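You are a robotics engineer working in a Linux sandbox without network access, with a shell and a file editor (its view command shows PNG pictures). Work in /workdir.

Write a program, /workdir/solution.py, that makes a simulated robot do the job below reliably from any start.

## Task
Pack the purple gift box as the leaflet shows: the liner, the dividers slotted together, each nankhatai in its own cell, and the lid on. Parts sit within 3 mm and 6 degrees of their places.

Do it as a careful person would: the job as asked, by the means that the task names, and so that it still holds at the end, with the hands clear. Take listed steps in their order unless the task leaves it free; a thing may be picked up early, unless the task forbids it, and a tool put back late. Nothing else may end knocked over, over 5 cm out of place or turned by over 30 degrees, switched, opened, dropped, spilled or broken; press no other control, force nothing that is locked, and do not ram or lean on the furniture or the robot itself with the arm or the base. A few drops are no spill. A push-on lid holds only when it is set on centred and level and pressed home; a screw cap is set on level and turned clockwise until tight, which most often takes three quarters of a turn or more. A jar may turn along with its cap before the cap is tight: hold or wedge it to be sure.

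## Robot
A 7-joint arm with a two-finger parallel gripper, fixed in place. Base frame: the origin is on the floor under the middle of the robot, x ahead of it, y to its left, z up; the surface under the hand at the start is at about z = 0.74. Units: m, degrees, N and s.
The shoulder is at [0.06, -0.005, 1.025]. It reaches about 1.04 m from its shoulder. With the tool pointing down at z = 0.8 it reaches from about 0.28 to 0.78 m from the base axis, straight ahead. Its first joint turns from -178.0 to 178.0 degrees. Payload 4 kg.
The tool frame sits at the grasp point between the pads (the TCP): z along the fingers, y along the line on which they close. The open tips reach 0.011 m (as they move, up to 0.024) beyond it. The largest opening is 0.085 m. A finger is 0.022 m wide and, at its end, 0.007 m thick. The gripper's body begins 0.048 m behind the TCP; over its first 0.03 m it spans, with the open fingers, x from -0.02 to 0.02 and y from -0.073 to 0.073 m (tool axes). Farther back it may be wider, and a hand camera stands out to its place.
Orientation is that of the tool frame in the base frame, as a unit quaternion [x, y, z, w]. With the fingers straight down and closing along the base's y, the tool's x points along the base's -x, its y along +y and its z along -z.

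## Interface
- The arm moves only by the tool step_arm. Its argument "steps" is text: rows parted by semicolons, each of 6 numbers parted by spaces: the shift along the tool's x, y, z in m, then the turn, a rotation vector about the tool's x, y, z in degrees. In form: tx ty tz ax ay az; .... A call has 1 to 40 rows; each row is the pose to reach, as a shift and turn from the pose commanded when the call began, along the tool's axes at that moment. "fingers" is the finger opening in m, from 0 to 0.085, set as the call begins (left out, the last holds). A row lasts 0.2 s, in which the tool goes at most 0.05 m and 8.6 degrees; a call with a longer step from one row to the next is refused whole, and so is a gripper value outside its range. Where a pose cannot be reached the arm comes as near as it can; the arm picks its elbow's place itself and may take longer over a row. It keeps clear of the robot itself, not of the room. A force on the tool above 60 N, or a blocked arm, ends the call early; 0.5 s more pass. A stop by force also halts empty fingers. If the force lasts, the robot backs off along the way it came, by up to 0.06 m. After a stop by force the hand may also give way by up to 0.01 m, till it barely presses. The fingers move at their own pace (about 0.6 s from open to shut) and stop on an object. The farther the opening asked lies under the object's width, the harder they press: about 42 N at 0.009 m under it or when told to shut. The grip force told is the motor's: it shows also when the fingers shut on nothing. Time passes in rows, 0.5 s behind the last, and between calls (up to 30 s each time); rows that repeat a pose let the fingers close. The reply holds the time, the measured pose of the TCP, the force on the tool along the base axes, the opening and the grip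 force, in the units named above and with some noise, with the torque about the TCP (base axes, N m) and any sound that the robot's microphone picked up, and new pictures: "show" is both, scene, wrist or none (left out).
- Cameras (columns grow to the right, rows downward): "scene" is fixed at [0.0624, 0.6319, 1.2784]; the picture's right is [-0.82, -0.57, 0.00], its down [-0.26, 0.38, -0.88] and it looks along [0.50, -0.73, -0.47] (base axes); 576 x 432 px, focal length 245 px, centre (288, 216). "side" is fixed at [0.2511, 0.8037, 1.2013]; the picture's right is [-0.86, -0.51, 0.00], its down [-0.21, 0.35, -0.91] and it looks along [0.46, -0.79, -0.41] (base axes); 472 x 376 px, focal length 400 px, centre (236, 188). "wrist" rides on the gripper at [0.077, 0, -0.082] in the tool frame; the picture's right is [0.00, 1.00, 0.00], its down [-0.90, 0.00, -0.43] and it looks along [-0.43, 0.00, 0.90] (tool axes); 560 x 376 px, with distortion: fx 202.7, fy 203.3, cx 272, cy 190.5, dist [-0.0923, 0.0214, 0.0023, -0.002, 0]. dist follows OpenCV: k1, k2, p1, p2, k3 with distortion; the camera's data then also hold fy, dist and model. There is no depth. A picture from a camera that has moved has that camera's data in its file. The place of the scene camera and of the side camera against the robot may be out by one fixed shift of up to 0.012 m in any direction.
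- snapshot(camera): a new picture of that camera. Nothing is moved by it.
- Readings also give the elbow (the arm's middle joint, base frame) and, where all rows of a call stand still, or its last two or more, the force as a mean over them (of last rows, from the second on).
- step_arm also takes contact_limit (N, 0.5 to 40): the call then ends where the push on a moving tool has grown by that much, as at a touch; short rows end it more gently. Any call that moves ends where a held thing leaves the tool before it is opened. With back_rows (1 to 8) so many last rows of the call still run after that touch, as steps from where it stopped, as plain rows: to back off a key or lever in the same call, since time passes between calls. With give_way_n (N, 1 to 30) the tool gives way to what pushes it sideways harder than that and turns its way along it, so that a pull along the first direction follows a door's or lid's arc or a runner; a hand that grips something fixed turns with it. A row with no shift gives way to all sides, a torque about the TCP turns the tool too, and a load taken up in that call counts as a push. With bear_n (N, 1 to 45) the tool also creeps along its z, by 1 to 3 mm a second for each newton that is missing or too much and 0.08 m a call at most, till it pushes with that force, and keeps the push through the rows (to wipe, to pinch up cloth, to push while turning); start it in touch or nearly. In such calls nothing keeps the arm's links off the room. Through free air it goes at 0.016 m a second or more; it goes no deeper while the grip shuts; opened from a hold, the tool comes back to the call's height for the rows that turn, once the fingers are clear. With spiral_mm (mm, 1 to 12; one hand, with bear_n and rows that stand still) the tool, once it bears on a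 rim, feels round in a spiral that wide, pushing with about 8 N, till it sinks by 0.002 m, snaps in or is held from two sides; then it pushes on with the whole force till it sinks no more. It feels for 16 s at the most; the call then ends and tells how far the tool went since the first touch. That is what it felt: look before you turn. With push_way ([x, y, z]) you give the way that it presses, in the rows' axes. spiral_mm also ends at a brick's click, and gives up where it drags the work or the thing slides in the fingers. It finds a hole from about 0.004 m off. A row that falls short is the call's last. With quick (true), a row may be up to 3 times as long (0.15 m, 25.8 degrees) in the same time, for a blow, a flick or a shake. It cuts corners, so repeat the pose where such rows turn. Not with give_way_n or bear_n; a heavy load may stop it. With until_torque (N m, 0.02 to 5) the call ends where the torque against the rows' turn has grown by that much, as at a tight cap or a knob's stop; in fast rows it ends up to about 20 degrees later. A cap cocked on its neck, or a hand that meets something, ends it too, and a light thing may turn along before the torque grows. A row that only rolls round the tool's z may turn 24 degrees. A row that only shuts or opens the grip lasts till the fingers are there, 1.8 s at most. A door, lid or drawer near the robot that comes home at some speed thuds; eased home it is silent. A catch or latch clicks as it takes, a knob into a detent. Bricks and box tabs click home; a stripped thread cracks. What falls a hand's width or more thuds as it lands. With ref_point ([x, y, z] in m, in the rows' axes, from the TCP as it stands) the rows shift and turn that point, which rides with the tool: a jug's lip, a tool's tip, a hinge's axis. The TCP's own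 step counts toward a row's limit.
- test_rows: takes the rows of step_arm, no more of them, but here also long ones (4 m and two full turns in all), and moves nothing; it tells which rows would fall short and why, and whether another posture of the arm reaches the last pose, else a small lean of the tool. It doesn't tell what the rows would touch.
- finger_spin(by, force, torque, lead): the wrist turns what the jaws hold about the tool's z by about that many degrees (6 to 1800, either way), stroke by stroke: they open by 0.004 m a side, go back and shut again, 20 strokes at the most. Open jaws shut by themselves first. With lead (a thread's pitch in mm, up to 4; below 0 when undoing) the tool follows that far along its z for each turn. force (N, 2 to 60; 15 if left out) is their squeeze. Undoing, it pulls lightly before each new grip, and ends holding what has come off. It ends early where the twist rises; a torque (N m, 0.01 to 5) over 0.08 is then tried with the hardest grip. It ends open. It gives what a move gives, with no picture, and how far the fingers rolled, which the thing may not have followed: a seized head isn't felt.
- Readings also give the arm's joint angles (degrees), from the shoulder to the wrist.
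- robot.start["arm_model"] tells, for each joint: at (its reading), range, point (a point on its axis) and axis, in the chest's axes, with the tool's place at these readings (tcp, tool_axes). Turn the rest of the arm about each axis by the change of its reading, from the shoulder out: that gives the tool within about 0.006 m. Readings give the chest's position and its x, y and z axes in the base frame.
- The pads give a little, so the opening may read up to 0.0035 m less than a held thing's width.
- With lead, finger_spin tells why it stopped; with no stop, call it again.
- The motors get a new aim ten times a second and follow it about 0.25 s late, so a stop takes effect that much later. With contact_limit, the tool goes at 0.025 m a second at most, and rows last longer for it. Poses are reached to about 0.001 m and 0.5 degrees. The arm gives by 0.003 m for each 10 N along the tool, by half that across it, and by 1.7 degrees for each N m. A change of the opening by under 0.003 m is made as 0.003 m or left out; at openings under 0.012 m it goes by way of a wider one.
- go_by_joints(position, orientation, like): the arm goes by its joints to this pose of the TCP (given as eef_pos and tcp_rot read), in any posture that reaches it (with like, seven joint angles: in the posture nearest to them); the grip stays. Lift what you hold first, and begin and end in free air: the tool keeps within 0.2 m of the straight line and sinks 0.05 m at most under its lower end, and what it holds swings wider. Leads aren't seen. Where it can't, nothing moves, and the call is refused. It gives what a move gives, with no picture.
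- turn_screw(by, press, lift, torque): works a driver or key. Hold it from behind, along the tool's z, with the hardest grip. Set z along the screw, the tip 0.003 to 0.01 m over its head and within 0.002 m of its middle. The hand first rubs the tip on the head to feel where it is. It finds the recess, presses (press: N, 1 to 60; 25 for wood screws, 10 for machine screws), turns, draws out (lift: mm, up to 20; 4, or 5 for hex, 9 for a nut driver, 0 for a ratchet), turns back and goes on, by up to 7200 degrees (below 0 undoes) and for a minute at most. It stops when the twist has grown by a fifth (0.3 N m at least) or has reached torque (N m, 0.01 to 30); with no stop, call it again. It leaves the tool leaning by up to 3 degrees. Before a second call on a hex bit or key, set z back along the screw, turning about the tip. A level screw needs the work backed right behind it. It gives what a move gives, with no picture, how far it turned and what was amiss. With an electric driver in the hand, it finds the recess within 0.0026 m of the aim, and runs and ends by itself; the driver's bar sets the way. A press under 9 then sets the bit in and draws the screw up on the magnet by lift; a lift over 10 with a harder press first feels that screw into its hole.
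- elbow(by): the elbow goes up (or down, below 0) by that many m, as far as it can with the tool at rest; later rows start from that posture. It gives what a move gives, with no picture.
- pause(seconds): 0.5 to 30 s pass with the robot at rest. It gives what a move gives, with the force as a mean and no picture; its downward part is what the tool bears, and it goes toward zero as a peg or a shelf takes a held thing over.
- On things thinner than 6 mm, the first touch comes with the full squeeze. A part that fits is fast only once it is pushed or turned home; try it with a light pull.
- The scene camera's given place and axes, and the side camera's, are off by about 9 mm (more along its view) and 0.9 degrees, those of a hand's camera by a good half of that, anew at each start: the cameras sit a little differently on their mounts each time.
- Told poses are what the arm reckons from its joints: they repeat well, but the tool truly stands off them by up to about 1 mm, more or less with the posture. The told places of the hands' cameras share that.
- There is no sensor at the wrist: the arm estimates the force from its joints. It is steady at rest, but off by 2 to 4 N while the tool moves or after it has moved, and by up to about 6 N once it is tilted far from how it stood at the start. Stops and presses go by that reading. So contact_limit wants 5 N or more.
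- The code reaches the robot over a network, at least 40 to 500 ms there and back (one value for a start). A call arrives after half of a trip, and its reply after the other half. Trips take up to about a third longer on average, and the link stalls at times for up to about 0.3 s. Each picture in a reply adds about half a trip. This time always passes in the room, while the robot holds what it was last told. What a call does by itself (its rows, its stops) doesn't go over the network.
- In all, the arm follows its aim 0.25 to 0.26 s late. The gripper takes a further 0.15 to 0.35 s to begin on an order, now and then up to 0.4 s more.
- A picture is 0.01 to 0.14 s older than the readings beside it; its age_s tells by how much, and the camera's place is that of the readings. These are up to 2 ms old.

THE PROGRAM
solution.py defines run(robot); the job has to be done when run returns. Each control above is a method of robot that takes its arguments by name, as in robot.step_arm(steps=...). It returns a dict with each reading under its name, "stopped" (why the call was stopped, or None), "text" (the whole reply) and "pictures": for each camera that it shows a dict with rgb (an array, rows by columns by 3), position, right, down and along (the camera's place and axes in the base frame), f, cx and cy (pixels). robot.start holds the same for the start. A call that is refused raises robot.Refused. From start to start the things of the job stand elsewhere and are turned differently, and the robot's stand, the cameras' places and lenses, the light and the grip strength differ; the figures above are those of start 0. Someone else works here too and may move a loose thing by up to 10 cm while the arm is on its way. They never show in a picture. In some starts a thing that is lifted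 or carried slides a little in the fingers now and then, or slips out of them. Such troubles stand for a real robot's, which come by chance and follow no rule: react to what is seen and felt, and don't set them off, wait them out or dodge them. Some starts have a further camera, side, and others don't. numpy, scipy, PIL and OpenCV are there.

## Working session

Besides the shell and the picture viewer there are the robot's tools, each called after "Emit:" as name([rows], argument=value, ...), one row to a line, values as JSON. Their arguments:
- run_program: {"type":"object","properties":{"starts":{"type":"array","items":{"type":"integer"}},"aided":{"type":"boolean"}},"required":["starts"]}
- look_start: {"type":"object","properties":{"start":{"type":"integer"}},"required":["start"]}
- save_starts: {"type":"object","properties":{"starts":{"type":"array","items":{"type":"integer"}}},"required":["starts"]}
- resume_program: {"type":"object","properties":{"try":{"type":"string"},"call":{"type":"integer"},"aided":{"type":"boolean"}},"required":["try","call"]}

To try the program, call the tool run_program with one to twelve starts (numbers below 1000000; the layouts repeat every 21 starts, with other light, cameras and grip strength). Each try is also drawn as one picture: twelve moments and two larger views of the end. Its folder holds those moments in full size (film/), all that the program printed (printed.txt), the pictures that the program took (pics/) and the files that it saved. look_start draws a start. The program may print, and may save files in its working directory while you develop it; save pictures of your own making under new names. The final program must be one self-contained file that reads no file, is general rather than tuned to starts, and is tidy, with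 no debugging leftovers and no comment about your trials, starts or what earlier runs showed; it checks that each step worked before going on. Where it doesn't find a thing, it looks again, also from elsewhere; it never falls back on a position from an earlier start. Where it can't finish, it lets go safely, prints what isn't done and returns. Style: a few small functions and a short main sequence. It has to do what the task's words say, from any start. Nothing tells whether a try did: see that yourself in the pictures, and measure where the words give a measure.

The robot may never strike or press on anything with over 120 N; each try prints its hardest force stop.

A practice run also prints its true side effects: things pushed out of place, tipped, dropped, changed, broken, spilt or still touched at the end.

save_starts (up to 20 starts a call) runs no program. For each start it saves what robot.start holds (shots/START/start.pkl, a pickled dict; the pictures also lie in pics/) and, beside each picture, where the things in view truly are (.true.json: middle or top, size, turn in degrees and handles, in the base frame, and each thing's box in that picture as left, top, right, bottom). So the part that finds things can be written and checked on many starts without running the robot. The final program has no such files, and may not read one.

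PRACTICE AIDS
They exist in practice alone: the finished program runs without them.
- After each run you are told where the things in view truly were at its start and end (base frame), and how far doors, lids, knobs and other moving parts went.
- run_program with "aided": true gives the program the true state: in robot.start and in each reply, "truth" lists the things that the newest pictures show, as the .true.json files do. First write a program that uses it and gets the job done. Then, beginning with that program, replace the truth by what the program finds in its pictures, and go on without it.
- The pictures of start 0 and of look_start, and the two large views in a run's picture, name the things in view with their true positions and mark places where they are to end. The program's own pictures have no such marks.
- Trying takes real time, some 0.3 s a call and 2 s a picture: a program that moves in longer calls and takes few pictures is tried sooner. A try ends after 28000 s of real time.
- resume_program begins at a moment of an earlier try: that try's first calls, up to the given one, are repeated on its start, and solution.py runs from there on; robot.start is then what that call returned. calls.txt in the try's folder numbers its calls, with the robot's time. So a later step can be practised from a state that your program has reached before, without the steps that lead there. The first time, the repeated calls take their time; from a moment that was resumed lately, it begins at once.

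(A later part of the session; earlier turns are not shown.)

Emit:
run_program(starts=[168,169,170,171,172,173,174,175,176,177])

```text
start 168: the program ran to its end; ended at 184 s after 84 calls; force stops 0; side effects: none; picture: runs/041_start168/film.png
truly, at the start (base frame, m): gift box middle [0.728, -0.001, 0.748], turned -85.0 degrees; gold liner middle [0.55, -0.29, 0.752], turned -87.0 degrees; long divider middle [0.608, -0.007, 0.755], turned -90.0 degrees; long divider middle [0.582, -0.007, 0.755], turned -90.0 degrees; short divider middle [0.556, -0.007, 0.755], turned -90.0 degrees; short divider middle [0.53, -0.006, 0.755], turned -90.0 degrees; short divider middle [0.504, -0.006, 0.755], turned -90.0 degrees; pistachio nankhatai middle [0.98, 0.367, 0.754], turned 56.0 degrees; pistachio nankhatai middle [0.677, 0.327, 0.758], turned 120.0 degrees; pistachio nankhatai middle [0.761, 0.335, 0.758], turned -176.0 degrees; pistachio nankhatai middle [0.639, 0.432, 0.754], turned -171.0 degrees; rose nankhatai middle [0.584, 0.26, 0.758], turned -90.0 degrees; rose nankhatai middle [0.652, 0.26, 0.758], turned -90.0 degrees; rose nankhatai middle [0.728, 0.173, 0.758], turned -35.0 degrees; rose nankhatai middle [0.889, 0.313, 0.754], turned -59.0 degrees; cocoa nankhatai middle [0.58, 0.334, 0.758], turned 20.0 degrees
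truly, at the end (base frame, m): gift box middle [0.728, -0.001, 0.748], turned -85.0 degrees; gold liner middle [0.55, -0.288, 0.752], turned -86.0 degrees; long divider middle [0.608, -0.007, 0.755], turned -90.0 degrees; long divider middle [0.582, -0.007, 0.755], turned -90.0 degrees; short divider middle [0.556, -0.007, 0.755], turned -90.0 degrees; short divider middle [0.53, -0.006, 0.755], turned -90.0 degrees; short divider middle [0.504, -0.006, 0.755], turned -90.0 degrees; pistachio nankhatai middle [0.98, 0.367, 0.754], turned 56.0 degrees; pistachio nankhatai middle [0.677, 0.327, 0.758], turned 120.0 degrees; pistachio nankhatai middle [0.761, 0.335, 0.758], turned -176.0 degrees; pistachio nankhatai middle [0.639, 0.432, 0.754], turned -171.0 degrees; rose nankhatai middle [0.584, 0.26, 0.758], turned -90.0 degrees; rose nankhatai middle [0.652, 0.26, 0.758], turned -90.0 degrees; rose nankhatai middle [0.728, 0.173, 0.758], turned -35.0 degrees; rose nankhatai middle [0.889, 0.313, 0.754], turned -59.0 degrees; cocoa nankhatai middle [0.58, 0.334, 0.758], turned 20.0 degrees

start 169: the program ran to its end; ended at 687 s after 336 calls; force stops 0; side effects: none; picture: runs/041_start169/film.png
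truly, at the start (base frame, m): gift box middle [0.742, -0.01, 0.748], turned -81.0 degrees; gold liner middle [0.576, -0.283, 0.752], turned -89.0 degrees; long divider middle [0.606, 0.002, 0.755], turned -90.0 degrees; long divider middle [0.58, 0.002, 0.755], turned -90.0 degrees; short divider middle [0.554, 0.002, 0.755], turned -90.0 degrees; short divider middle [0.528, 0.002, 0.755], turned -90.0 degrees; short divider middle [0.502, 0.002, 0.755], turned -90.0 degrees; pistachio nankhatai middle [0.588, 0.302, 0.758], turned 26.0 degrees; pistachio nankhatai middle [0.652, 0.33, 0.758], turned -90.0 degrees; pistachio nankhatai middle [0.635, 0.454, 0.754], turned -15.0 degrees; pistachio nankhatai middle [0.783, 0.317, 0.758], turned 29.0 degrees; rose nankhatai middle [0.488, 0.28, 0.754], turned 90.0 degrees; rose nankhatai middle [0.652, 0.26, 0.758], turned -90.0 degrees; rose nankhatai middle [0.756, 0.245, 0.758], turned -3.0 degrees; rose nankhatai middle [0.562, 0.402, 0.754], turned 148.0 degrees; cocoa nankhatai middle [0.509, 0.189, 0.754], turned 163.0 degrees
truly, at the end (base frame, m): gift box middle [0.743, -0.009, 0.748], turned -81.0 degrees; gold liner middle [0.743, -0.009, 0.756], turned -81.0 degrees; long divider middle [0.768, -0.005, 0.753], turned 99.0 degrees; long divider middle [0.717, -0.014, 0.753], turned 99.0 degrees; short divider middle [0.743, -0.009, 0.753], turned -171.0 degrees; short divider middle [0.751, -0.06, 0.753], turned -171.0 degrees; short divider middle [0.734, 0.042, 0.753], turned -171.0 degrees; pistachio nankhatai middle [0.704, -0.093, 0.758], turned -11.0 degrees; pistachio nankhatai middle [0.679, 0.06, 0.758], turned -113.0 degrees; pistachio nankhatai middle [0.808, -0.078, 0.758], turned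 -92.0 degrees; pistachio nankhatai middle [0.782, 0.076, 0.758], turned 59.0 degrees; rose nankhatai middle [0.688, 0.009, 0.758], turned 65.0 degrees; rose nankhatai middle [0.755, -0.086, 0.758], turned -121.0 degrees; rose nankhatai middle [0.798, -0.027, 0.758], turned -44.0 degrees; rose nankhatai middle [0.731, 0.067, 0.758], turned 116.0 degrees; cocoa nankhatai middle [0.695, -0.043, 0.758], turned 150.0 degrees

start 170: the program ran to its end; ended at 645 s after 299 calls; force stops 0; side effects: none; picture: runs/041_start170/film.png
truly, at the start (base frame, m): gift box middle [0.634, 0.21, 0.748], turned -47.0 degrees; gold liner middle [0.724, -0.12, 0.752], turned -41.0 degrees; long divider middle [0.517, 0.126, 0.755], turned -46.0 degrees; long divider middle [0.498, 0.108, 0.755], turned -46.0 degrees; short divider middle [0.479, 0.09, 0.755], turned -46.0 degrees; short divider middle [0.461, 0.072, 0.755], turned -46.0 degrees; short divider middle [0.442, 0.053, 0.755], turned -46.0 degrees; pistachio nankhatai middle [0.243, 0.466, 0.754], turned -84.0 degrees; pistachio nankhatai middle [0.499, 0.525, 0.754], turned -54.0 degrees; pistachio nankhatai middle [0.28, 0.311, 0.758], turned 81.0 degrees; pistachio nankhatai middle [0.546, 0.369, 0.758], turned -10.0 degrees; rose nankhatai middle [0.335, 0.279, 0.758], turned -45.0 degrees; rose nankhatai middle [0.383, 0.327, 0.758], turned -45.0 degrees; rose nankhatai middle [0.473, 0.415, 0.758], turned -170.0 degrees; rose nankhatai middle [0.356, 0.397, 0.758], turned 3.0 degrees; cocoa nankhatai middle [0.26, 0.21, 0.754], turned -155.0 degrees
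truly, at the end (base frame, m): gift box middle [0.634, 0.21, 0.748], turned -47.0 degrees; gold liner middle [0.634, 0.209, 0.756], turned -48.0 degrees; long divider middle [0.653, 0.227, 0.753], turned -48.0 degrees; long divider middle [0.615, 0.192, 0.753], turned -48.0 degrees; short divider middle [0.634, 0.209, 0.753], turned 43.0 degrees; short divider middle [0.669, 0.171, 0.753], turned 42.0 degrees; short divider middle [0.599, 0.248, 0.753], turned 43.0 degrees; pistachio nankhatai middle [0.543, 0.232, 0.758], turned -125.0 degrees; pistachio nankhatai middle [0.619, 0.301, 0.758], turned -75.0 degrees; pistachio nankhatai middle [0.648, 0.117, 0.758], turned 78.0 degrees; pistachio nankhatai middle [0.726, 0.187, 0.758], turned -35.0 degrees; rose nankhatai middle [0.579, 0.194, 0.758], turned -48.0 degrees; rose nankhatai middle [0.687, 0.151, 0.758], turned -139.0 degrees; rose nankhatai middle [0.69, 0.226, 0.758], turned 174.0 degrees; rose nankhatai middle [0.582, 0.267, 0.758], turned -24.0 degrees; cocoa nankhatai middle [0.614, 0.155, 0.758], turned 89.0 degrees

start 171: the program ran to its end; ended at 787 s after 362 calls; force stops 0; side effects: none; picture: runs/041_start171/film.png
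truly, at the start (base frame, m): gift box middle [0.745, -0.102, 0.748], turned -89.0 degrees; gold liner middle [0.579, -0.353, 0.752], turned -86.0 degrees; long divider middle [0.603, -0.113, 0.755], turned -92.0 degrees; long divider middle [0.577, -0.112, 0.755], turned -92.0 degrees; short divider middle [0.551, -0.112, 0.755], turned -92.0 degrees; short divider middle [0.525, -0.111, 0.755], turned -92.0 degrees; short divider middle [0.499, -0.11, 0.755], turned -92.0 degrees; pistachio nankhatai middle [0.492, 0.069, 0.754], turned -171.0 degrees; pistachio nankhatai middle [0.672, 0.222, 0.758], turned -177.0 degrees; pistachio nankhatai middle [0.58, 0.339, 0.754], turned -95.0 degrees; pistachio nankhatai middle [0.976, 0.25, 0.754], turned -68.0 degrees; rose nankhatai middle [0.674, 0.379, 0.754], turned -37.0 degrees; rose nankhatai middle [0.652, 0.16, 0.758], turned -90.0 degrees; rose nankhatai middle [0.72, 0.099, 0.758], turned -74.0 degrees; rose nankhatai middle [0.788, 0.16, 0.758], turned -90.0 degrees; cocoa nankhatai middle [0.501, 0.136, 0.754], turned 177.0 degrees
truly, at the end (base frame, m): gift box middle [0.746, -0.102, 0.748], turned -89.0 degrees; gold liner middle [0.746, -0.102, 0.756], turned -89.0 degrees; long divider middle [0.771, -0.102, 0.753], turned -89.0 degrees; long divider middle [0.72, -0.103, 0.753], turned -89.0 degrees; short divider middle [0.745, -0.103, 0.753], turned 2.0 degrees; short divider middle [0.747, -0.155, 0.753], turned 1.0 degrees; short divider middle [0.744, -0.051, 0.753], turned 1.0 degrees; pistachio nankhatai middle [0.695, -0.181, 0.758], turned 150.0 degrees; pistachio nankhatai middle [0.799, -0.178, 0.758], turned 121.0 degrees; pistachio nankhatai middle [0.692, -0.026, 0.758], turned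 -126.0 degrees; pistachio nankhatai middle [0.796, -0.023, 0.758], turned -35.0 degrees; rose nankhatai middle [0.748, -0.181, 0.758], turned -113.0 degrees; rose nankhatai middle [0.799, -0.128, 0.758], turned -117.0 degrees; rose nankhatai middle [0.693, -0.078, 0.758], turned -81.0 degrees; rose nankhatai middle [0.744, -0.025, 0.758], turned 170.0 degrees; cocoa nankhatai middle [0.694, -0.129, 0.758], turned 161.0 degrees

start 172: the program ran to its end; ended at 548 s after 301 calls; force stops 0; side effects: none; picture: runs/041_start172/film.png
truly, at the start (base frame, m): gift box middle [0.647, -0.092, 0.748], turned -95.0 degrees; gold liner middle [0.455, -0.398, 0.752], turned -88.0 degrees; long divider middle [0.503, -0.093, 0.755], turned -89.0 degrees; long divider middle [0.477, -0.093, 0.755], turned -89.0 degrees; short divider middle [0.451, -0.093, 0.755], turned -89.0 degrees; short divider middle [0.425, -0.094, 0.755], turned -89.0 degrees; short divider middle [0.399, -0.094, 0.755], turned -89.0 degrees; pistachio nankhatai middle [0.388, 0.09, 0.754], turned -96.0 degrees; pistachio nankhatai middle [0.491, 0.192, 0.758], turned -67.0 degrees; pistachio nankhatai middle [0.474, 0.292, 0.754], turned -31.0 degrees; pistachio nankhatai middle [0.675, 0.237, 0.758], turned -76.0 degrees; rose nankhatai middle [0.415, 0.194, 0.754], turned 169.0 degrees; rose nankhatai middle [0.552, 0.16, 0.758], turned -90.0 degrees; rose nankhatai middle [0.54, 0.36, 0.754], turned 99.0 degrees; rose nankhatai middle [0.877, 0.29, 0.754], turned -49.0 degrees; cocoa nankhatai middle [0.48, 0.11, 0.758], turned -4.0 degrees
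truly, at the end (base frame, m): gift box middle [0.647, -0.092, 0.748], turned -96.0 degrees; gold liner middle [0.648, -0.092, 0.756], turned -96.0 degrees; long divider middle [0.673, -0.095, 0.753], turned -96.0 degrees; long divider middle [0.621, -0.09, 0.753], turned -96.0 degrees; short divider middle [0.647, -0.092, 0.753], turned -6.0 degrees; short divider middle [0.642, -0.144, 0.753], turned -6.0 degrees; short divider middle [0.652, -0.041, 0.753], turned -6.0 degrees; pistachio nankhatai middle [0.588, -0.165, 0.758], turned -133.0 degrees; pistachio nankhatai middle [0.603, -0.01, 0.758], turned -98.0 degrees; pistachio nankhatai middle [0.691, -0.175, 0.758], turned -77.0 degrees; pistachio nankhatai middle [0.707, -0.021, 0.758], turned -105.0 degrees; rose nankhatai middle [0.597, -0.062, 0.758], turned 135.0 degrees; rose nankhatai middle [0.64, -0.17, 0.758], turned -139.0 degrees; rose nankhatai middle [0.655, -0.015, 0.758], turned 55.0 degrees; rose nankhatai middle [0.697, -0.124, 0.758], turned -90.0 degrees; cocoa nankhatai middle [0.593, -0.113, 0.758], turned -25.0 degrees

start 173: the program ran to its end; ended at 638 s after 317 calls; force stops 0; side effects: none; picture: runs/041_start173/film.png
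truly, at the start (base frame, m): gift box middle [0.702, -0.114, 0.748], turned -86.0 degrees; gold liner middle [0.507, -0.356, 0.752], turned -86.0 degrees; long divider middle [0.556, -0.098, 0.755], turned -90.0 degrees; long divider middle [0.53, -0.098, 0.755], turned -90.0 degrees; short divider middle [0.504, -0.098, 0.755], turned -90.0 degrees; short divider middle [0.478, -0.098, 0.755], turned -90.0 degrees; short divider middle [0.452, -0.098, 0.755], turned -90.0 degrees; pistachio nankhatai middle [0.434, 0.166, 0.754], turned -154.0 degrees; pistachio nankhatai middle [0.606, 0.072, 0.758], turned 66.0 degrees; pistachio nankhatai middle [0.644, 0.227, 0.758], turned -114.0 degrees; pistachio nankhatai middle [0.748, 0.108, 0.758], turned 71.0 degrees; rose nankhatai middle [0.917, 0.191, 0.754], turned -18.0 degrees; rose nankhatai middle [0.602, 0.16, 0.758], turned -90.0 degrees; rose nankhatai middle [0.53, 0.222, 0.758], turned 71.0 degrees; rose nankhatai middle [0.436, 0.08, 0.754], turned 88.0 degrees; cocoa nankhatai middle [0.534, 0.09, 0.758], turned -90.0 degrees
truly, at the end (base frame, m): gift box middle [0.702, -0.114, 0.748], turned -86.0 degrees; gold liner middle [0.702, -0.114, 0.756], turned -86.0 degrees; long divider middle [0.728, -0.112, 0.753], turned -86.0 degrees; long divider middle [0.676, -0.116, 0.753], turned -86.0 degrees; short divider middle [0.702, -0.114, 0.753], turned 4.0 degrees; short divider middle [0.706, -0.165, 0.753], turned 4.0 degrees; short divider middle [0.699, -0.062, 0.753], turned 4.0 degrees; pistachio nankhatai middle [0.656, -0.195, 0.758], turned 172.0 degrees; pistachio nankhatai middle [0.644, -0.04, 0.758], turned 45.0 degrees; pistachio nankhatai middle [0.759, -0.187, 0.758], turned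 -161.0 degrees; pistachio nankhatai middle [0.749, -0.032, 0.758], turned 36.0 degrees; rose nankhatai middle [0.756, -0.137, 0.758], turned -1.0 degrees; rose nankhatai middle [0.696, -0.036, 0.758], turned -102.0 degrees; rose nankhatai middle [0.708, -0.192, 0.758], turned -41.0 degrees; rose nankhatai middle [0.648, -0.092, 0.758], turned 81.0 degrees; cocoa nankhatai middle [0.652, -0.144, 0.758], turned -97.0 degrees

start 174: the program ran to its end; ended at 787 s after 340 calls; force stops 0; side effects: none; picture: runs/041_start174/film.png
truly, at the start (base frame, m): gift box middle [0.689, -0.064, 0.748], turned -100.0 degrees; gold liner middle [0.52, -0.328, 0.752], turned -82.0 degrees; long divider middle [0.554, -0.031, 0.755], turned -89.0 degrees; long divider middle [0.528, -0.032, 0.755], turned -89.0 degrees; short divider middle [0.502, -0.032, 0.755], turned -89.0 degrees; short divider middle [0.476, -0.033, 0.755], turned -89.0 degrees; short divider middle [0.45, -0.033, 0.755], turned -89.0 degrees; pistachio nankhatai middle [0.596, 0.42, 0.754], turned 90.0 degrees; pistachio nankhatai middle [0.43, 0.189, 0.754], turned -116.0 degrees; pistachio nankhatai middle [0.635, 0.275, 0.758], turned 71.0 degrees; pistachio nankhatai middle [0.926, 0.267, 0.754], turned 113.0 degrees; rose nankhatai middle [0.52, 0.172, 0.758], turned 6.0 degrees; rose nankhatai middle [0.602, 0.21, 0.758], turned -90.0 degrees; rose nankhatai middle [0.67, 0.21, 0.758], turned -90.0 degrees; rose nankhatai middle [0.456, 0.323, 0.754], turned -133.0 degrees; cocoa nankhatai middle [0.74, 0.251, 0.758], turned 12.0 degrees
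truly, at the end (base frame, m): gift box middle [0.689, -0.064, 0.748], turned -100.0 degrees; gold liner middle [0.688, -0.065, 0.756], turned -100.0 degrees; long divider middle [0.713, -0.07, 0.753], turned 80.0 degrees; long divider middle [0.662, -0.061, 0.753], turned 80.0 degrees; short divider middle [0.687, -0.065, 0.753], turned -10.0 degrees; short divider middle [0.679, -0.116, 0.753], turned -9.0 degrees; short divider middle [0.697, -0.014, 0.753], turned -10.0 degrees; pistachio nankhatai middle [0.726, -0.15, 0.758], turned 44.0 degrees; pistachio nankhatai middle [0.623, -0.133, 0.758], turned -155.0 degrees; pistachio nankhatai middle [0.649, 0.02, 0.758], turned 50.0 degrees; pistachio nankhatai middle [0.928, 0.262, 0.754], turned 113.0 degrees; rose nankhatai middle [0.52, 0.172, 0.758], turned 6.0 degrees; rose nankhatai middle [0.602, 0.21, 0.758], turned -90.0 degrees; rose nankhatai middle [0.67, 0.21, 0.758], turned -90.0 degrees; rose nankhatai middle [0.456, 0.323, 0.754], turned -133.0 degrees; cocoa nankhatai middle [0.74, 0.251, 0.758], turned 12.0 degrees

start 175: the program ran to its end; ended at 699 s after 323 calls; force stops 0; side effects: none; picture: runs/041_start175/film.png
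truly, at the start (base frame, m): gift box middle [0.632, -0.064, 0.748], turned -93.0 degrees; gold liner middle [0.483, -0.337, 0.752], turned -94.0 degrees; long divider middle [0.509, -0.069, 0.755], turned -87.0 degrees; long divider middle [0.483, -0.07, 0.755], turned -87.0 degrees; short divider middle [0.457, -0.071, 0.755], turned -87.0 degrees; short divider middle [0.431, -0.073, 0.755], turned -87.0 degrees; short divider middle [0.405, -0.074, 0.755], turned -87.0 degrees; pistachio nankhatai middle [0.545, 0.368, 0.754], turned -90.0 degrees; pistachio nankhatai middle [0.614, 0.28, 0.758], turned -179.0 degrees; pistachio nankhatai middle [0.892, 0.351, 0.754], turned -147.0 degrees; pistachio nankhatai middle [0.565, 0.465, 0.754], turned -132.0 degrees; rose nankhatai middle [0.389, 0.285, 0.754], turned -50.0 degrees; rose nankhatai middle [0.552, 0.21, 0.758], turned -90.0 degrees; rose nankhatai middle [0.49, 0.219, 0.758], turned 177.0 degrees; rose nankhatai middle [0.679, 0.234, 0.758], turned 28.0 degrees; cocoa nankhatai middle [0.494, 0.147, 0.758], turned -96.0 degrees
truly, at the end (base frame, m): gift box middle [0.632, -0.064, 0.748], turned -93.0 degrees; gold liner middle [0.632, -0.064, 0.756], turned -93.0 degrees; long divider middle [0.658, -0.065, 0.753], turned -93.0 degrees; long divider middle [0.606, -0.062, 0.753], turned -93.0 degrees; short divider middle [0.632, -0.063, 0.753], turned -3.0 degrees; short divider middle [0.629, -0.115, 0.753], turned -3.0 degrees; short divider middle [0.635, -0.012, 0.753], turned -3.0 degrees; pistachio nankhatai middle [0.575, -0.139, 0.758], turned -144.0 degrees; pistachio nankhatai middle [0.584, 0.016, 0.758], turned 149.0 degrees; pistachio nankhatai middle [0.688, 0.012, 0.758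], turned -126.0 degrees; pistachio nankhatai middle [0.68, -0.145, 0.758], turned 168.0 degrees; rose nankhatai middle [0.683, -0.092, 0.758], turned -94.0 degrees; rose nankhatai middle [0.628, -0.143, 0.758], turned -132.0 degrees; rose nankhatai middle [0.581, -0.035, 0.758], turned 144.0 degrees; rose nankhatai middle [0.635, 0.013, 0.758], turned 81.0 degrees; cocoa nankhatai middle [0.578, -0.088, 0.758], turned -119.0 degrees

start 176: the program ran to its end; ended at 637 s after 322 calls; force stops 0; side effects: none; picture: runs/041_start176/film.png
truly, at the start (base frame, m): gift box middle [0.69, -0.154, 0.748], turned -83.0 degrees; gold liner middle [0.512, -0.448, 0.752], turned -87.0 degrees; long divider middle [0.552, -0.144, 0.755], turned -87.0 degrees; long divider middle [0.526, -0.145, 0.755], turned -87.0 degrees; short divider middle [0.5, -0.147, 0.755], turned -87.0 degrees; short divider middle [0.475, -0.148, 0.755], turned -87.0 degrees; short divider middle [0.449, -0.15, 0.755], turned -87.0 degrees; pistachio nankhatai middle [0.534, 0.18, 0.758], turned -90.0 degrees; pistachio nankhatai middle [0.618, 0.322, 0.754], turned 177.0 degrees; pistachio nankhatai middle [0.555, 0.032, 0.758], turned -41.0 degrees; pistachio nankhatai middle [0.738, 0.18, 0.758], turned -90.0 degrees; rose nankhatai middle [0.448, 0.012, 0.754], turned -72.0 degrees; rose nankhatai middle [0.602, 0.11, 0.758], turned -90.0 degrees; rose nankhatai middle [0.908, 0.255, 0.754], turned 3.0 degrees; rose nankhatai middle [0.669, 0.186, 0.758], turned 51.0 degrees; cocoa nankhatai middle [0.54, 0.29, 0.754], turned -19.0 degrees
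truly, at the end (base frame, m): gift box middle [0.69, -0.154, 0.748], turned -83.0 degrees; gold liner middle [0.69, -0.154, 0.756], turned -83.0 degrees; long divider middle [0.716, -0.15, 0.753], turned -83.0 degrees; long divider middle [0.664, -0.157, 0.753], turned -83.0 degrees; short divider middle [0.69, -0.154, 0.753], turned 7.0 degrees; short divider middle [0.697, -0.206, 0.753], turned 7.0 degrees; short divider middle [0.684, -0.102, 0.753], turned 7.0 degrees; pistachio nankhatai middle [0.629, -0.084, 0.758], turned -119.0 degrees; pistachio nankhatai middle [0.751, -0.225, 0.758], turned 108.0 degrees; pistachio nankhatai middle [0.648, -0.238, 0.758], turned -68.0 degrees; pistachio nankhatai middle [0.732, -0.071, 0.758], turned -112.0 degrees; rose nankhatai middle [0.745, -0.173, 0.758], turned -68.0 degrees; rose nankhatai middle [0.636, -0.135, 0.758], turned -94.0 degrees; rose nankhatai middle [0.681, -0.077, 0.758], turned 40.0 degrees; rose nankhatai middle [0.699, -0.231, 0.758], turned -57.0 degrees; cocoa nankhatai middle [0.693, -0.181, 0.758], turned -89.0 degrees

start 177: the program ran to its end; ended at 602 s after 322 calls; force stops 0; side effects: none; picture: runs/041_start177/film.png
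truly, at the start (base frame, m): gift box middle [0.621, 0.487, 0.748], turned 3.0 degrees; gold liner middle [0.869, 0.323, 0.752], turned 5.0 degrees; long divider middle [0.613, 0.353, 0.755], turned -5.0 degrees; long divider middle [0.61, 0.327, 0.755], turned -5.0 degrees; short divider middle [0.608, 0.301, 0.755], turned -5.0 degrees; short divider middle [0.606, 0.275, 0.755], turned -5.0 degrees; short divider middle [0.604, 0.249, 0.755], turned -5.0 degrees; pistachio nankhatai middle [0.245, 0.252, 0.754], turned -133.0 degrees; pistachio nankhatai middle [0.23, 0.673, 0.754], turned 73.0 degrees; pistachio nankhatai middle [0.312, 0.268, 0.754], turned -179.0 degrees; pistachio nankhatai middle [0.064, 0.417, 0.754], turned -168.0 degrees; rose nankhatai middle [0.34, 0.334, 0.758], turned 0.0 degrees; rose nankhatai middle [0.34, 0.402, 0.758], turned 0.0 degrees; rose nankhatai middle [0.41, 0.475, 0.758], turned 136.0 degrees; rose nankhatai middle [0.186, 0.426, 0.754], turned 94.0 degrees; cocoa nankhatai middle [0.26, 0.495, 0.758], turned 70.0 degrees
truly, at the end (base frame, m): gift box middle [0.621, 0.487, 0.748], turned 3.0 degrees; gold liner middle [0.621, 0.487, 0.756], turned 3.0 degrees; long divider middle [0.623, 0.461, 0.753], turned 3.0 degrees; long divider middle [0.62, 0.513, 0.753], turned 3.0 degrees; short divider middle [0.621, 0.487, 0.753], turned 94.0 degrees; short divider middle [0.57, 0.483, 0.753], turned 94.0 degrees; short divider middle [0.673, 0.49, 0.753], turned 93.0 degrees; pistachio nankhatai middle [0.54, 0.534, 0.758], turned -140.0 degrees; pistachio nankhatai middle [0.546, 0.43, 0.758], turned 45.0 degrees; pistachio nankhatai middle [0.696, 0.542, 0.758], turned 133.0 degrees; pistachio nankhatai middle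 [0.702, 0.44, 0.758], turned 134.0 degrees; rose nankhatai middle [0.643, 0.54, 0.758], turned 13.0 degrees; rose nankhatai middle [0.699, 0.492, 0.758], turned -24.0 degrees; rose nankhatai middle [0.598, 0.433, 0.758], turned 175.0 degrees; rose nankhatai middle [0.544, 0.482, 0.758], turned 24.0 degrees; cocoa nankhatai middle [0.648, 0.488, 0.758], turned 50.0 degrees
```

```bash
cd /workdir && head -70 runs/041_start168/notes.txt | cut -c1-230; tail -3 runs/041_start168/notes.txt | cut -c1-200
```

```text
[4]    find box 0.95
[4]    find liner 0.70
[4]    find lid 1.11
[4]    find rack 0.77
[10] cal 0.917910447761194 [-0.677  3.722 13.27 ] [ 0.728 -0.001  0.738] 94.54230678612471
[10] leaflet 1.0 [0.894 0.002 0.738] -83.95177202667853 139.97754
[10]    bare 1.82 [ 0.548 -0.348  0.74 ] 89.99999999999999
[10] == liner
[11]    track liner 1.00 [-0.048 -0.448  0.   ] -0.13 0.0
[11]    grip 31.0 [((0.476), ([-57.,   0.,  -9.,   0.])), ((0.591), ([-90.,  -0.,  -9.,   0.]))]
[12]    take liner 0.98 [0.004 0.138 0.   ] [ 0.549 -0.29   0.738] 92.68156175720158
[15]    gap 0.0029 38.7
[15]    held 0.00 [-0.001  0.295  0.   ] [-0.    -0.     0.082]
[15] TROUBLE liner: it does not sit in the fingers as it should
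[19]    track liner 1.00 [-0.158  0.273  0.   ] 0.11 0.0
[19] NOT DONE
[20]    track liner 1.00 [-0.116  0.02   0.   ] 0.01 0.0
[20]    grip 30.9 [((0.475), ([-57.,   0.,  -9.,   0.])), ((0.591), ([-90.,  -0.,  -9.,   0.]))]
[21]    take liner 0.79 [-0.106 -0.038  0.   ] [ 0.549 -0.29   0.738] 92.81850911015519
[24]    gap 0.0029 38.8
[24]    held 0.00 [ 0.002 -0.316  0.   ] [-0.    -0.    -0.093]
[24] TROUBLE liner: it does not sit in the fingers as it should
[28]    track liner 1.00 [ 0.456 -0.044  0.   ] -0.03 0.0
[28] NOT DONE
[29]    track liner 1.00 [ 0.042 -0.017  0.   ] -0.00 0.0
[29]    grip 31.0 [((0.476), ([-57.,   0.,  -9.,   0.])), ((0.591), ([-90.,  -0.,  -9.,   0.]))]
[30]    take liner 0.78 [-0.005  0.205  0.   ] [ 0.549 -0.29   0.738] 92.81687061797165
[33]    gap 0.0029 38.6
[33]    held 0.00 [-0.001  0.356  0.   ] [-0.    -0.     0.132]
[33] TROUBLE liner: it does not sit in the fingers as it should
[37]    track liner 1.00 [0.024 0.388 0.   ] 0.21 0.0
[37] NOT DONE
[38]    track liner 1.00 [-0.033 -0.007  0.   ] 0.01 0.0
[38]    grip 30.9 [((0.475), ([-57.,   0.,  -9.,   0.])), ((0.591), ([-90.,  -0.,  -9.,   0.]))]
[39]    take liner 0.65 [-0.139  0.097  0.   ] [ 0.549 -0.289  0.738] 93.01773346234147
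[42]    gap 0.0029 38.5
[42]    held 0.00 [-0.002  0.296  0.   ] [-0.    -0.     0.076]
[42] TROUBLE liner: it does not sit in the fingers as it should
[46]    track liner 1.00 [0.067 0.437 0.   ] 0.10 0.0
[46] NOT DONE
[47]    track liner 1.00 [-0.01   0.042  0.   ] 0.01 0.0
[47]    grip 30.9 [((0.475), ([-57.,   0.,  -9.,   0.])), ((0.591), ([-90.,  -0.,  -9.,   0.]))]
[48]    take liner 0.61 [-0.44   0.206  0.   ] [ 0.549 -0.289  0.738] 93.11746803215935
[51]    gap 0.0029 38.8
[51]    held 0.00 [ 0.    -0.174 -0.   ] [ 0.    -0.     0.248]
[51] TROUBLE liner: it does not sit in the fingers as it should
[55]    track liner 1.00 [0.404 0.932 0.   ] 0.25 0.0
[55] NOT DONE
[56]    track liner 1.00 [ 0.149 -0.256  0.   ] 0.02 0.0
[56]    grip 30.9 [((0.475), ([-57.,   0.,  -9.,   0.])), ((0.591), ([-90.,  -0.,  -9.,   0.]))]
[57]    take liner 0.68 [-0.057  0.243  0.   ] [ 0.549 -0.289  0.738] 93.37466983954398
[60]    gap 0.0029 38.8
[60]    held 0.00 [-0.004  0.386 -0.   ] [-0.    -0.     0.013]
[60] TROUBLE liner: it does not sit in the fingers as it should
[64]    track liner 1.00 [-0.32   0.462  0.   ] -0.01 0.0
[64] NOT DONE
[65]    track liner 1.00 [ 0.124 -0.184  0.   ] 0.02 0.0
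[65]    grip 30.9 [((0.475), ([-57.,   0.,  -9.,   0.])), ((0.591), ([-90.,  -0.,  -9.,   0.]))]
[66]    take liner 0.84 [-0.336  0.203  0.   ] [ 0.549 -0.289  0.738] 93.39324626202988
[69]    gap 0.0029 39.0
[69]    held 0.00 [-0.005 -0.036 -0.   ] [ 0.    -0.     0.112]
[69] TROUBLE liner: it does not sit in the fingers as it should
[73]    track liner 1.00 [0.1   0.537 0.   ] 0.15 0.0
[73] NOT DONE
[74]    track liner 1.00 [0.189 0.093 0.   ] 0.01 0.0
[74]    grip 30.9 [((0.475), ([-56.,   0.,  -9.,   0.])), ((0.591), ([-90.,  -0.,  -9.,   0.]))]
[75]    take liner 0.78 [-0.279  0.34   0.   ] [ 0.549 -0.289  0.738] 93.5645689781708
[78]    gap 0.0029 38.4
[78]    held 0.00 [-0.    -0.208 -0.   ] [ 0.     0.    -0.132]
[78] TROUBLE liner: it does not sit in the fingers as it should
[82] NOT DONE
[82] Stopped, as the liner did not work. Not done: liner; long divider; long divider; short divider; short divider; short divider; pistachio nankhatai in row 1, column 1; pistachio nankhatai in row 1,
[84] END
```

```bash
cd /workdir && python3 dev/an.py 041 | awk '/start168/{s=1} /start169/{s=0} !s' | cut -c1-170 | head -150
```

```text
##### 041_start169
[42] == long divider
[55] STOP stopped in row 11: the force on the tool changed by as much as was asked [1.8, 0.6, 4.3] [ 0.422 -0.145 11.63 ]
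[56] STOP stopped in row 4: the force on the tool changed by as much as was asked [1.1, 1.9, 4.0] [ 0.622 -0.145 11.73 ]
[56] TROUBLE long divider: it does not go in
[59] STOP stopped in row 6: the force on the tool changed by as much as was asked [2.8, 1.6, 1.0] [1.705 0.66 7.4 ]
[65] placed 0.06 [7.514 6.625 0.015]
[65] NOT DONE
[80] STOP stopped in row 7: the force on the tool changed by as much as was asked [3.5, 1.1, 0.3] [ 0.646 -0.025 19.308]
[189] == rose nankhatai in row 1, column 3
[199] track liner 0.60 [0.053 0.309 0. ] -0.01 0.0
[225] == rose nankhatai in row 2, column 4
[242] landed 0.90056044 [-1.807 -0.22 28. ]
[256] == cocoa nankhatai in row 1, column 2
[266] track liner 0.60 [ 0.524 -0.183 -0. ] -0.41 0.0
[300] == cocoa nankhatai in row 3, column 3
[316] landed 0.89319706 [ 1.936 -0.56 28. ]
[316] == lid
[317] track lid 1.00 [-8.786 -2.211 0. ] 1.52 0.0
[318] take lid 0.59 [-0.269 -0.064 0. ] [ 0.767 -0.262 0.74 ] 91.51105101774218
##### 041_start170
[129] == pistachio nankhatai in row 3, column 1
[137] track liner 0.50 [ 0.456 -0.186 -0. ] 0.06 0.0
[159] == rose nankhatai in row 1, column 3
[167] track liner 0.60 [ 0.013 0.225 -0. ] -0.05 0.0
##### 041_start171
[81] == short divider
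[88] STOP stopped in row 6: the held thing left the tool [-0.8, -2.9, -1.4] [-123.23 10.297 29.2 ]
[88] TROUBLE short divider: it slipped out of the fingers
[92] placed 0.05 [6.056 7.106 0.01 ]
[92] NOT DONE
[190] == pistachio nankhatai in row 3, column 4
[200] track liner 0.00 [0. 0. 0.] 0.00 0.0
[240] == rose nankhatai in row 2, column 4
[250] track liner 0.00 [-0.08 -0.137 0. ] -0.06 0.0
##### 041_start172
[130] == pistachio nankhatai in row 3, column 1
[140] track liner 0.55 [-0.318 0.018 0. ] -0.02 0.0
[161] == rose nankhatai in row 1, column 3
[169] track liner 0.50 [-0.597 0.129 0. ] -0.01 0.0
[222] == cocoa nankhatai in row 1, column 2
[230] track liner 0.50 [-0.493 -0.202 0. ] -0.19 0.0
[284] == lid
[285] track lid 0.79 [-7.219 2.629 0. ] 0.59 0.0
##### 041_start173
[56] == short divider
[63] held 1.00 [ 0. -0.007 -2.748] [-0. 0. -0.037]
[299] == lid
[306] held 1.00 [-0.383 -0.222 -3.266] [-0.323 0.084 -3.935]
[315] true? 1.00 [ 0.668 -1.239 0.737] [-0.194 0.034 -0.068]
##### 041_start174
[10] == liner
[15] held 0.58 [-0.063 0.299 0. ] [ 0. -0. 0.055]
[40] == long divider
[51] STOP stopped in row 10: the force on the tool changed by as much as was asked [1.4, 0.9, 1.6] [-0.044 -0.22 11.193]
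[52] STOP stopped in row 3: the force on the tool changed by as much as was asked [0.3, 0.7, 1.8] [-0.344 -0.32 11.193]
[52] TROUBLE long divider: it does not go in
[60] placed 0.05 [3.804 0.481 1.253]
[60] NOT DONE
[78] STOP stopped in row 10: the force on the tool changed by as much as was asked [0.6, 0.4, 2.0] [ 0.013 -0.251 11.493]
[79] STOP stopped in row 3: the force on the tool changed by as much as was asked [0.6, -0.4, 1.5] [-0.187 -0.451 11.493]
[79] TROUBLE long divider: it does not go in
[87] placed 0.03 [4.052 0.699 1.39 ]
[87] NOT DONE
[105] == short divider
[107] take short divider 0.50 [-0.426 -0.113 0. ] [ 0.501 -0.032 0.745] 90.91044478949426
[134] == short divider
[136] take short divider 0.50 [-0.359 0.39 0. ] [ 0.449 -0.033 0.745] 90.80810042764877
[170] == pistachio nankhatai in row 1, column 4
[186] landed 0.72929484 [-1.606 0.484 28. ]
[204] == pistachio nankhatai in row 3, column 4
[212] track liner 0.00 [0. 0. 0.] 0.00 0.0
[213] track liner 0.36 [0.397 0.182 0. ] 0.05 0.0
[213] TROUBLE pistachio nankhatai in row 3, column 4: the box is not to be seen
[220] landed 0.3507353 False
[220] NOT DONE
[230] track liner 0.00 [0. 0. 0.] 0.00 0.0
[231] track liner 0.32 [ 0.141 0.128 -0. ] 0.06 0.0
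[231] TROUBLE pistachio nankhatai in row 3, column 4: the box is not to be seen
[237] landed 0.33522722 False
[237] NOT DONE
[245] track liner 0.00 [0. 0. 0.] 0.00 0.0
[246] track liner 0.35 [ 0.217 -0.097 -0. ] 0.07 0.0
[246] TROUBLE pistachio nankhatai in row 3, column 4: the box is not to be seen
[253] landed 0.33214054 False
[253] NOT DONE
[261] track liner 0.00 [0. 0. 0.] 0.00 0.0
[262] track liner 0.32 [ 0.27 0.035 -0. ] 0.04 0.0
[262] TROUBLE pistachio nankhatai in row 3, column 4: the box is not to be seen
[268] landed 0.30229917 False
[268] NOT DONE
[278] track liner 0.00 [0. 0. 0.] 0.00 0.0
[279] track liner 0.27 [0.45 0.356 0. ] 0.12 0.0
[279] TROUBLE pistachio nankhatai in row 3, column 4: the box is not to be seen
[286] landed 0.35153988 False
[286] NOT DONE
[296] track liner 0.00 [0. 0. 0.] 0.00 0.0
[297] track liner 0.25 [0.321 0.298 0. ] 0.10 0.0
[297] TROUBLE pistachio nankhatai in row 3, column 4: the box is not to be seen
[304] landed 0.41288373 False
[304] NOT DONE
[314] track liner 0.00 [0. 0. 0.] 0.00 0.0
[315] track liner 0.19 [0.184 0.235 0. ] 0.09 0.0
[315] TROUBLE pistachio nankhatai in row 3, column 4: the box is not to be seen
[322] landed 0.25489366 False
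[322] NOT DONE
[330] track liner 0.00 [0. 0. 0.] 0.00 0.0
[331] track liner 0.24 [ 0.148 0.104 -0. ] 0.06 0.0
[331] TROUBLE pistachio nankhatai in row 3, column 4: the box is not to be seen
[338] landed 0.44069117 False
[338] NOT DONE
[338] Stopped, as the pistachio nankhatai in row 3, column 4 did not work. Not done: pistachio nankhatai in row 3, column 4; rose nankhatai in row 1, column 3; rose nankh
##### 041_start175
[150] == pistachio nankhatai in row 3, column 4
[160] track liner 0.00 [0. 0. 0.] 0.00 0.0
[167] == rose nankhatai in row 1, column 3
[177] track liner 0.60 [ 0.048 -0.141 0. ] -0.01 0.0
[236] == cocoa nankhatai in row 1, column 2
[246] track liner 0.50 [-0.535 -0.164 0. ] -0.02 0.0
[302] == lid
[303] track lid 1.00 [-10.062 1.844 0. ] -0.10 0.0
##### 041_start176
[61] == short divider
[68] held 1.00 [ 0. 0.023 -3.415] [-0. 0. 0.079]
[171] == rose nankhatai in row 1, column 3
[183] track liner 0.50 [ 0.45 -0.174 0. ] -0.09 0.0
[240] == cocoa nankhatai in row 1, column 2
[252] track liner 0.60 [ 0.198 -0.413 -0. ] -0.10 0.0
[274] == cocoa nankhatai in row 2, column 3
[275] cake [0.66 0.12 0.744] [0.667 0.109 0.744] ((0.8947104), (8.7721326e-17)) 0.91225076 [0.667 0.11 0.772]
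[306] == lid
[307] track lid 1.00 [-13.71 14.336 0. ] -0.30 0.0
[320] true? 1.00 [-0.031 -1.1 0.455] [ 0.12 -0.01 0.113]
##### 041_start177
[305] == lid
[306] track lid 1.00 [-12.011 -0.1 0. ] 0.36 0.0
[312] track liner 0.40 [-0.449 0.129 0. ] -0.05 0.0
```

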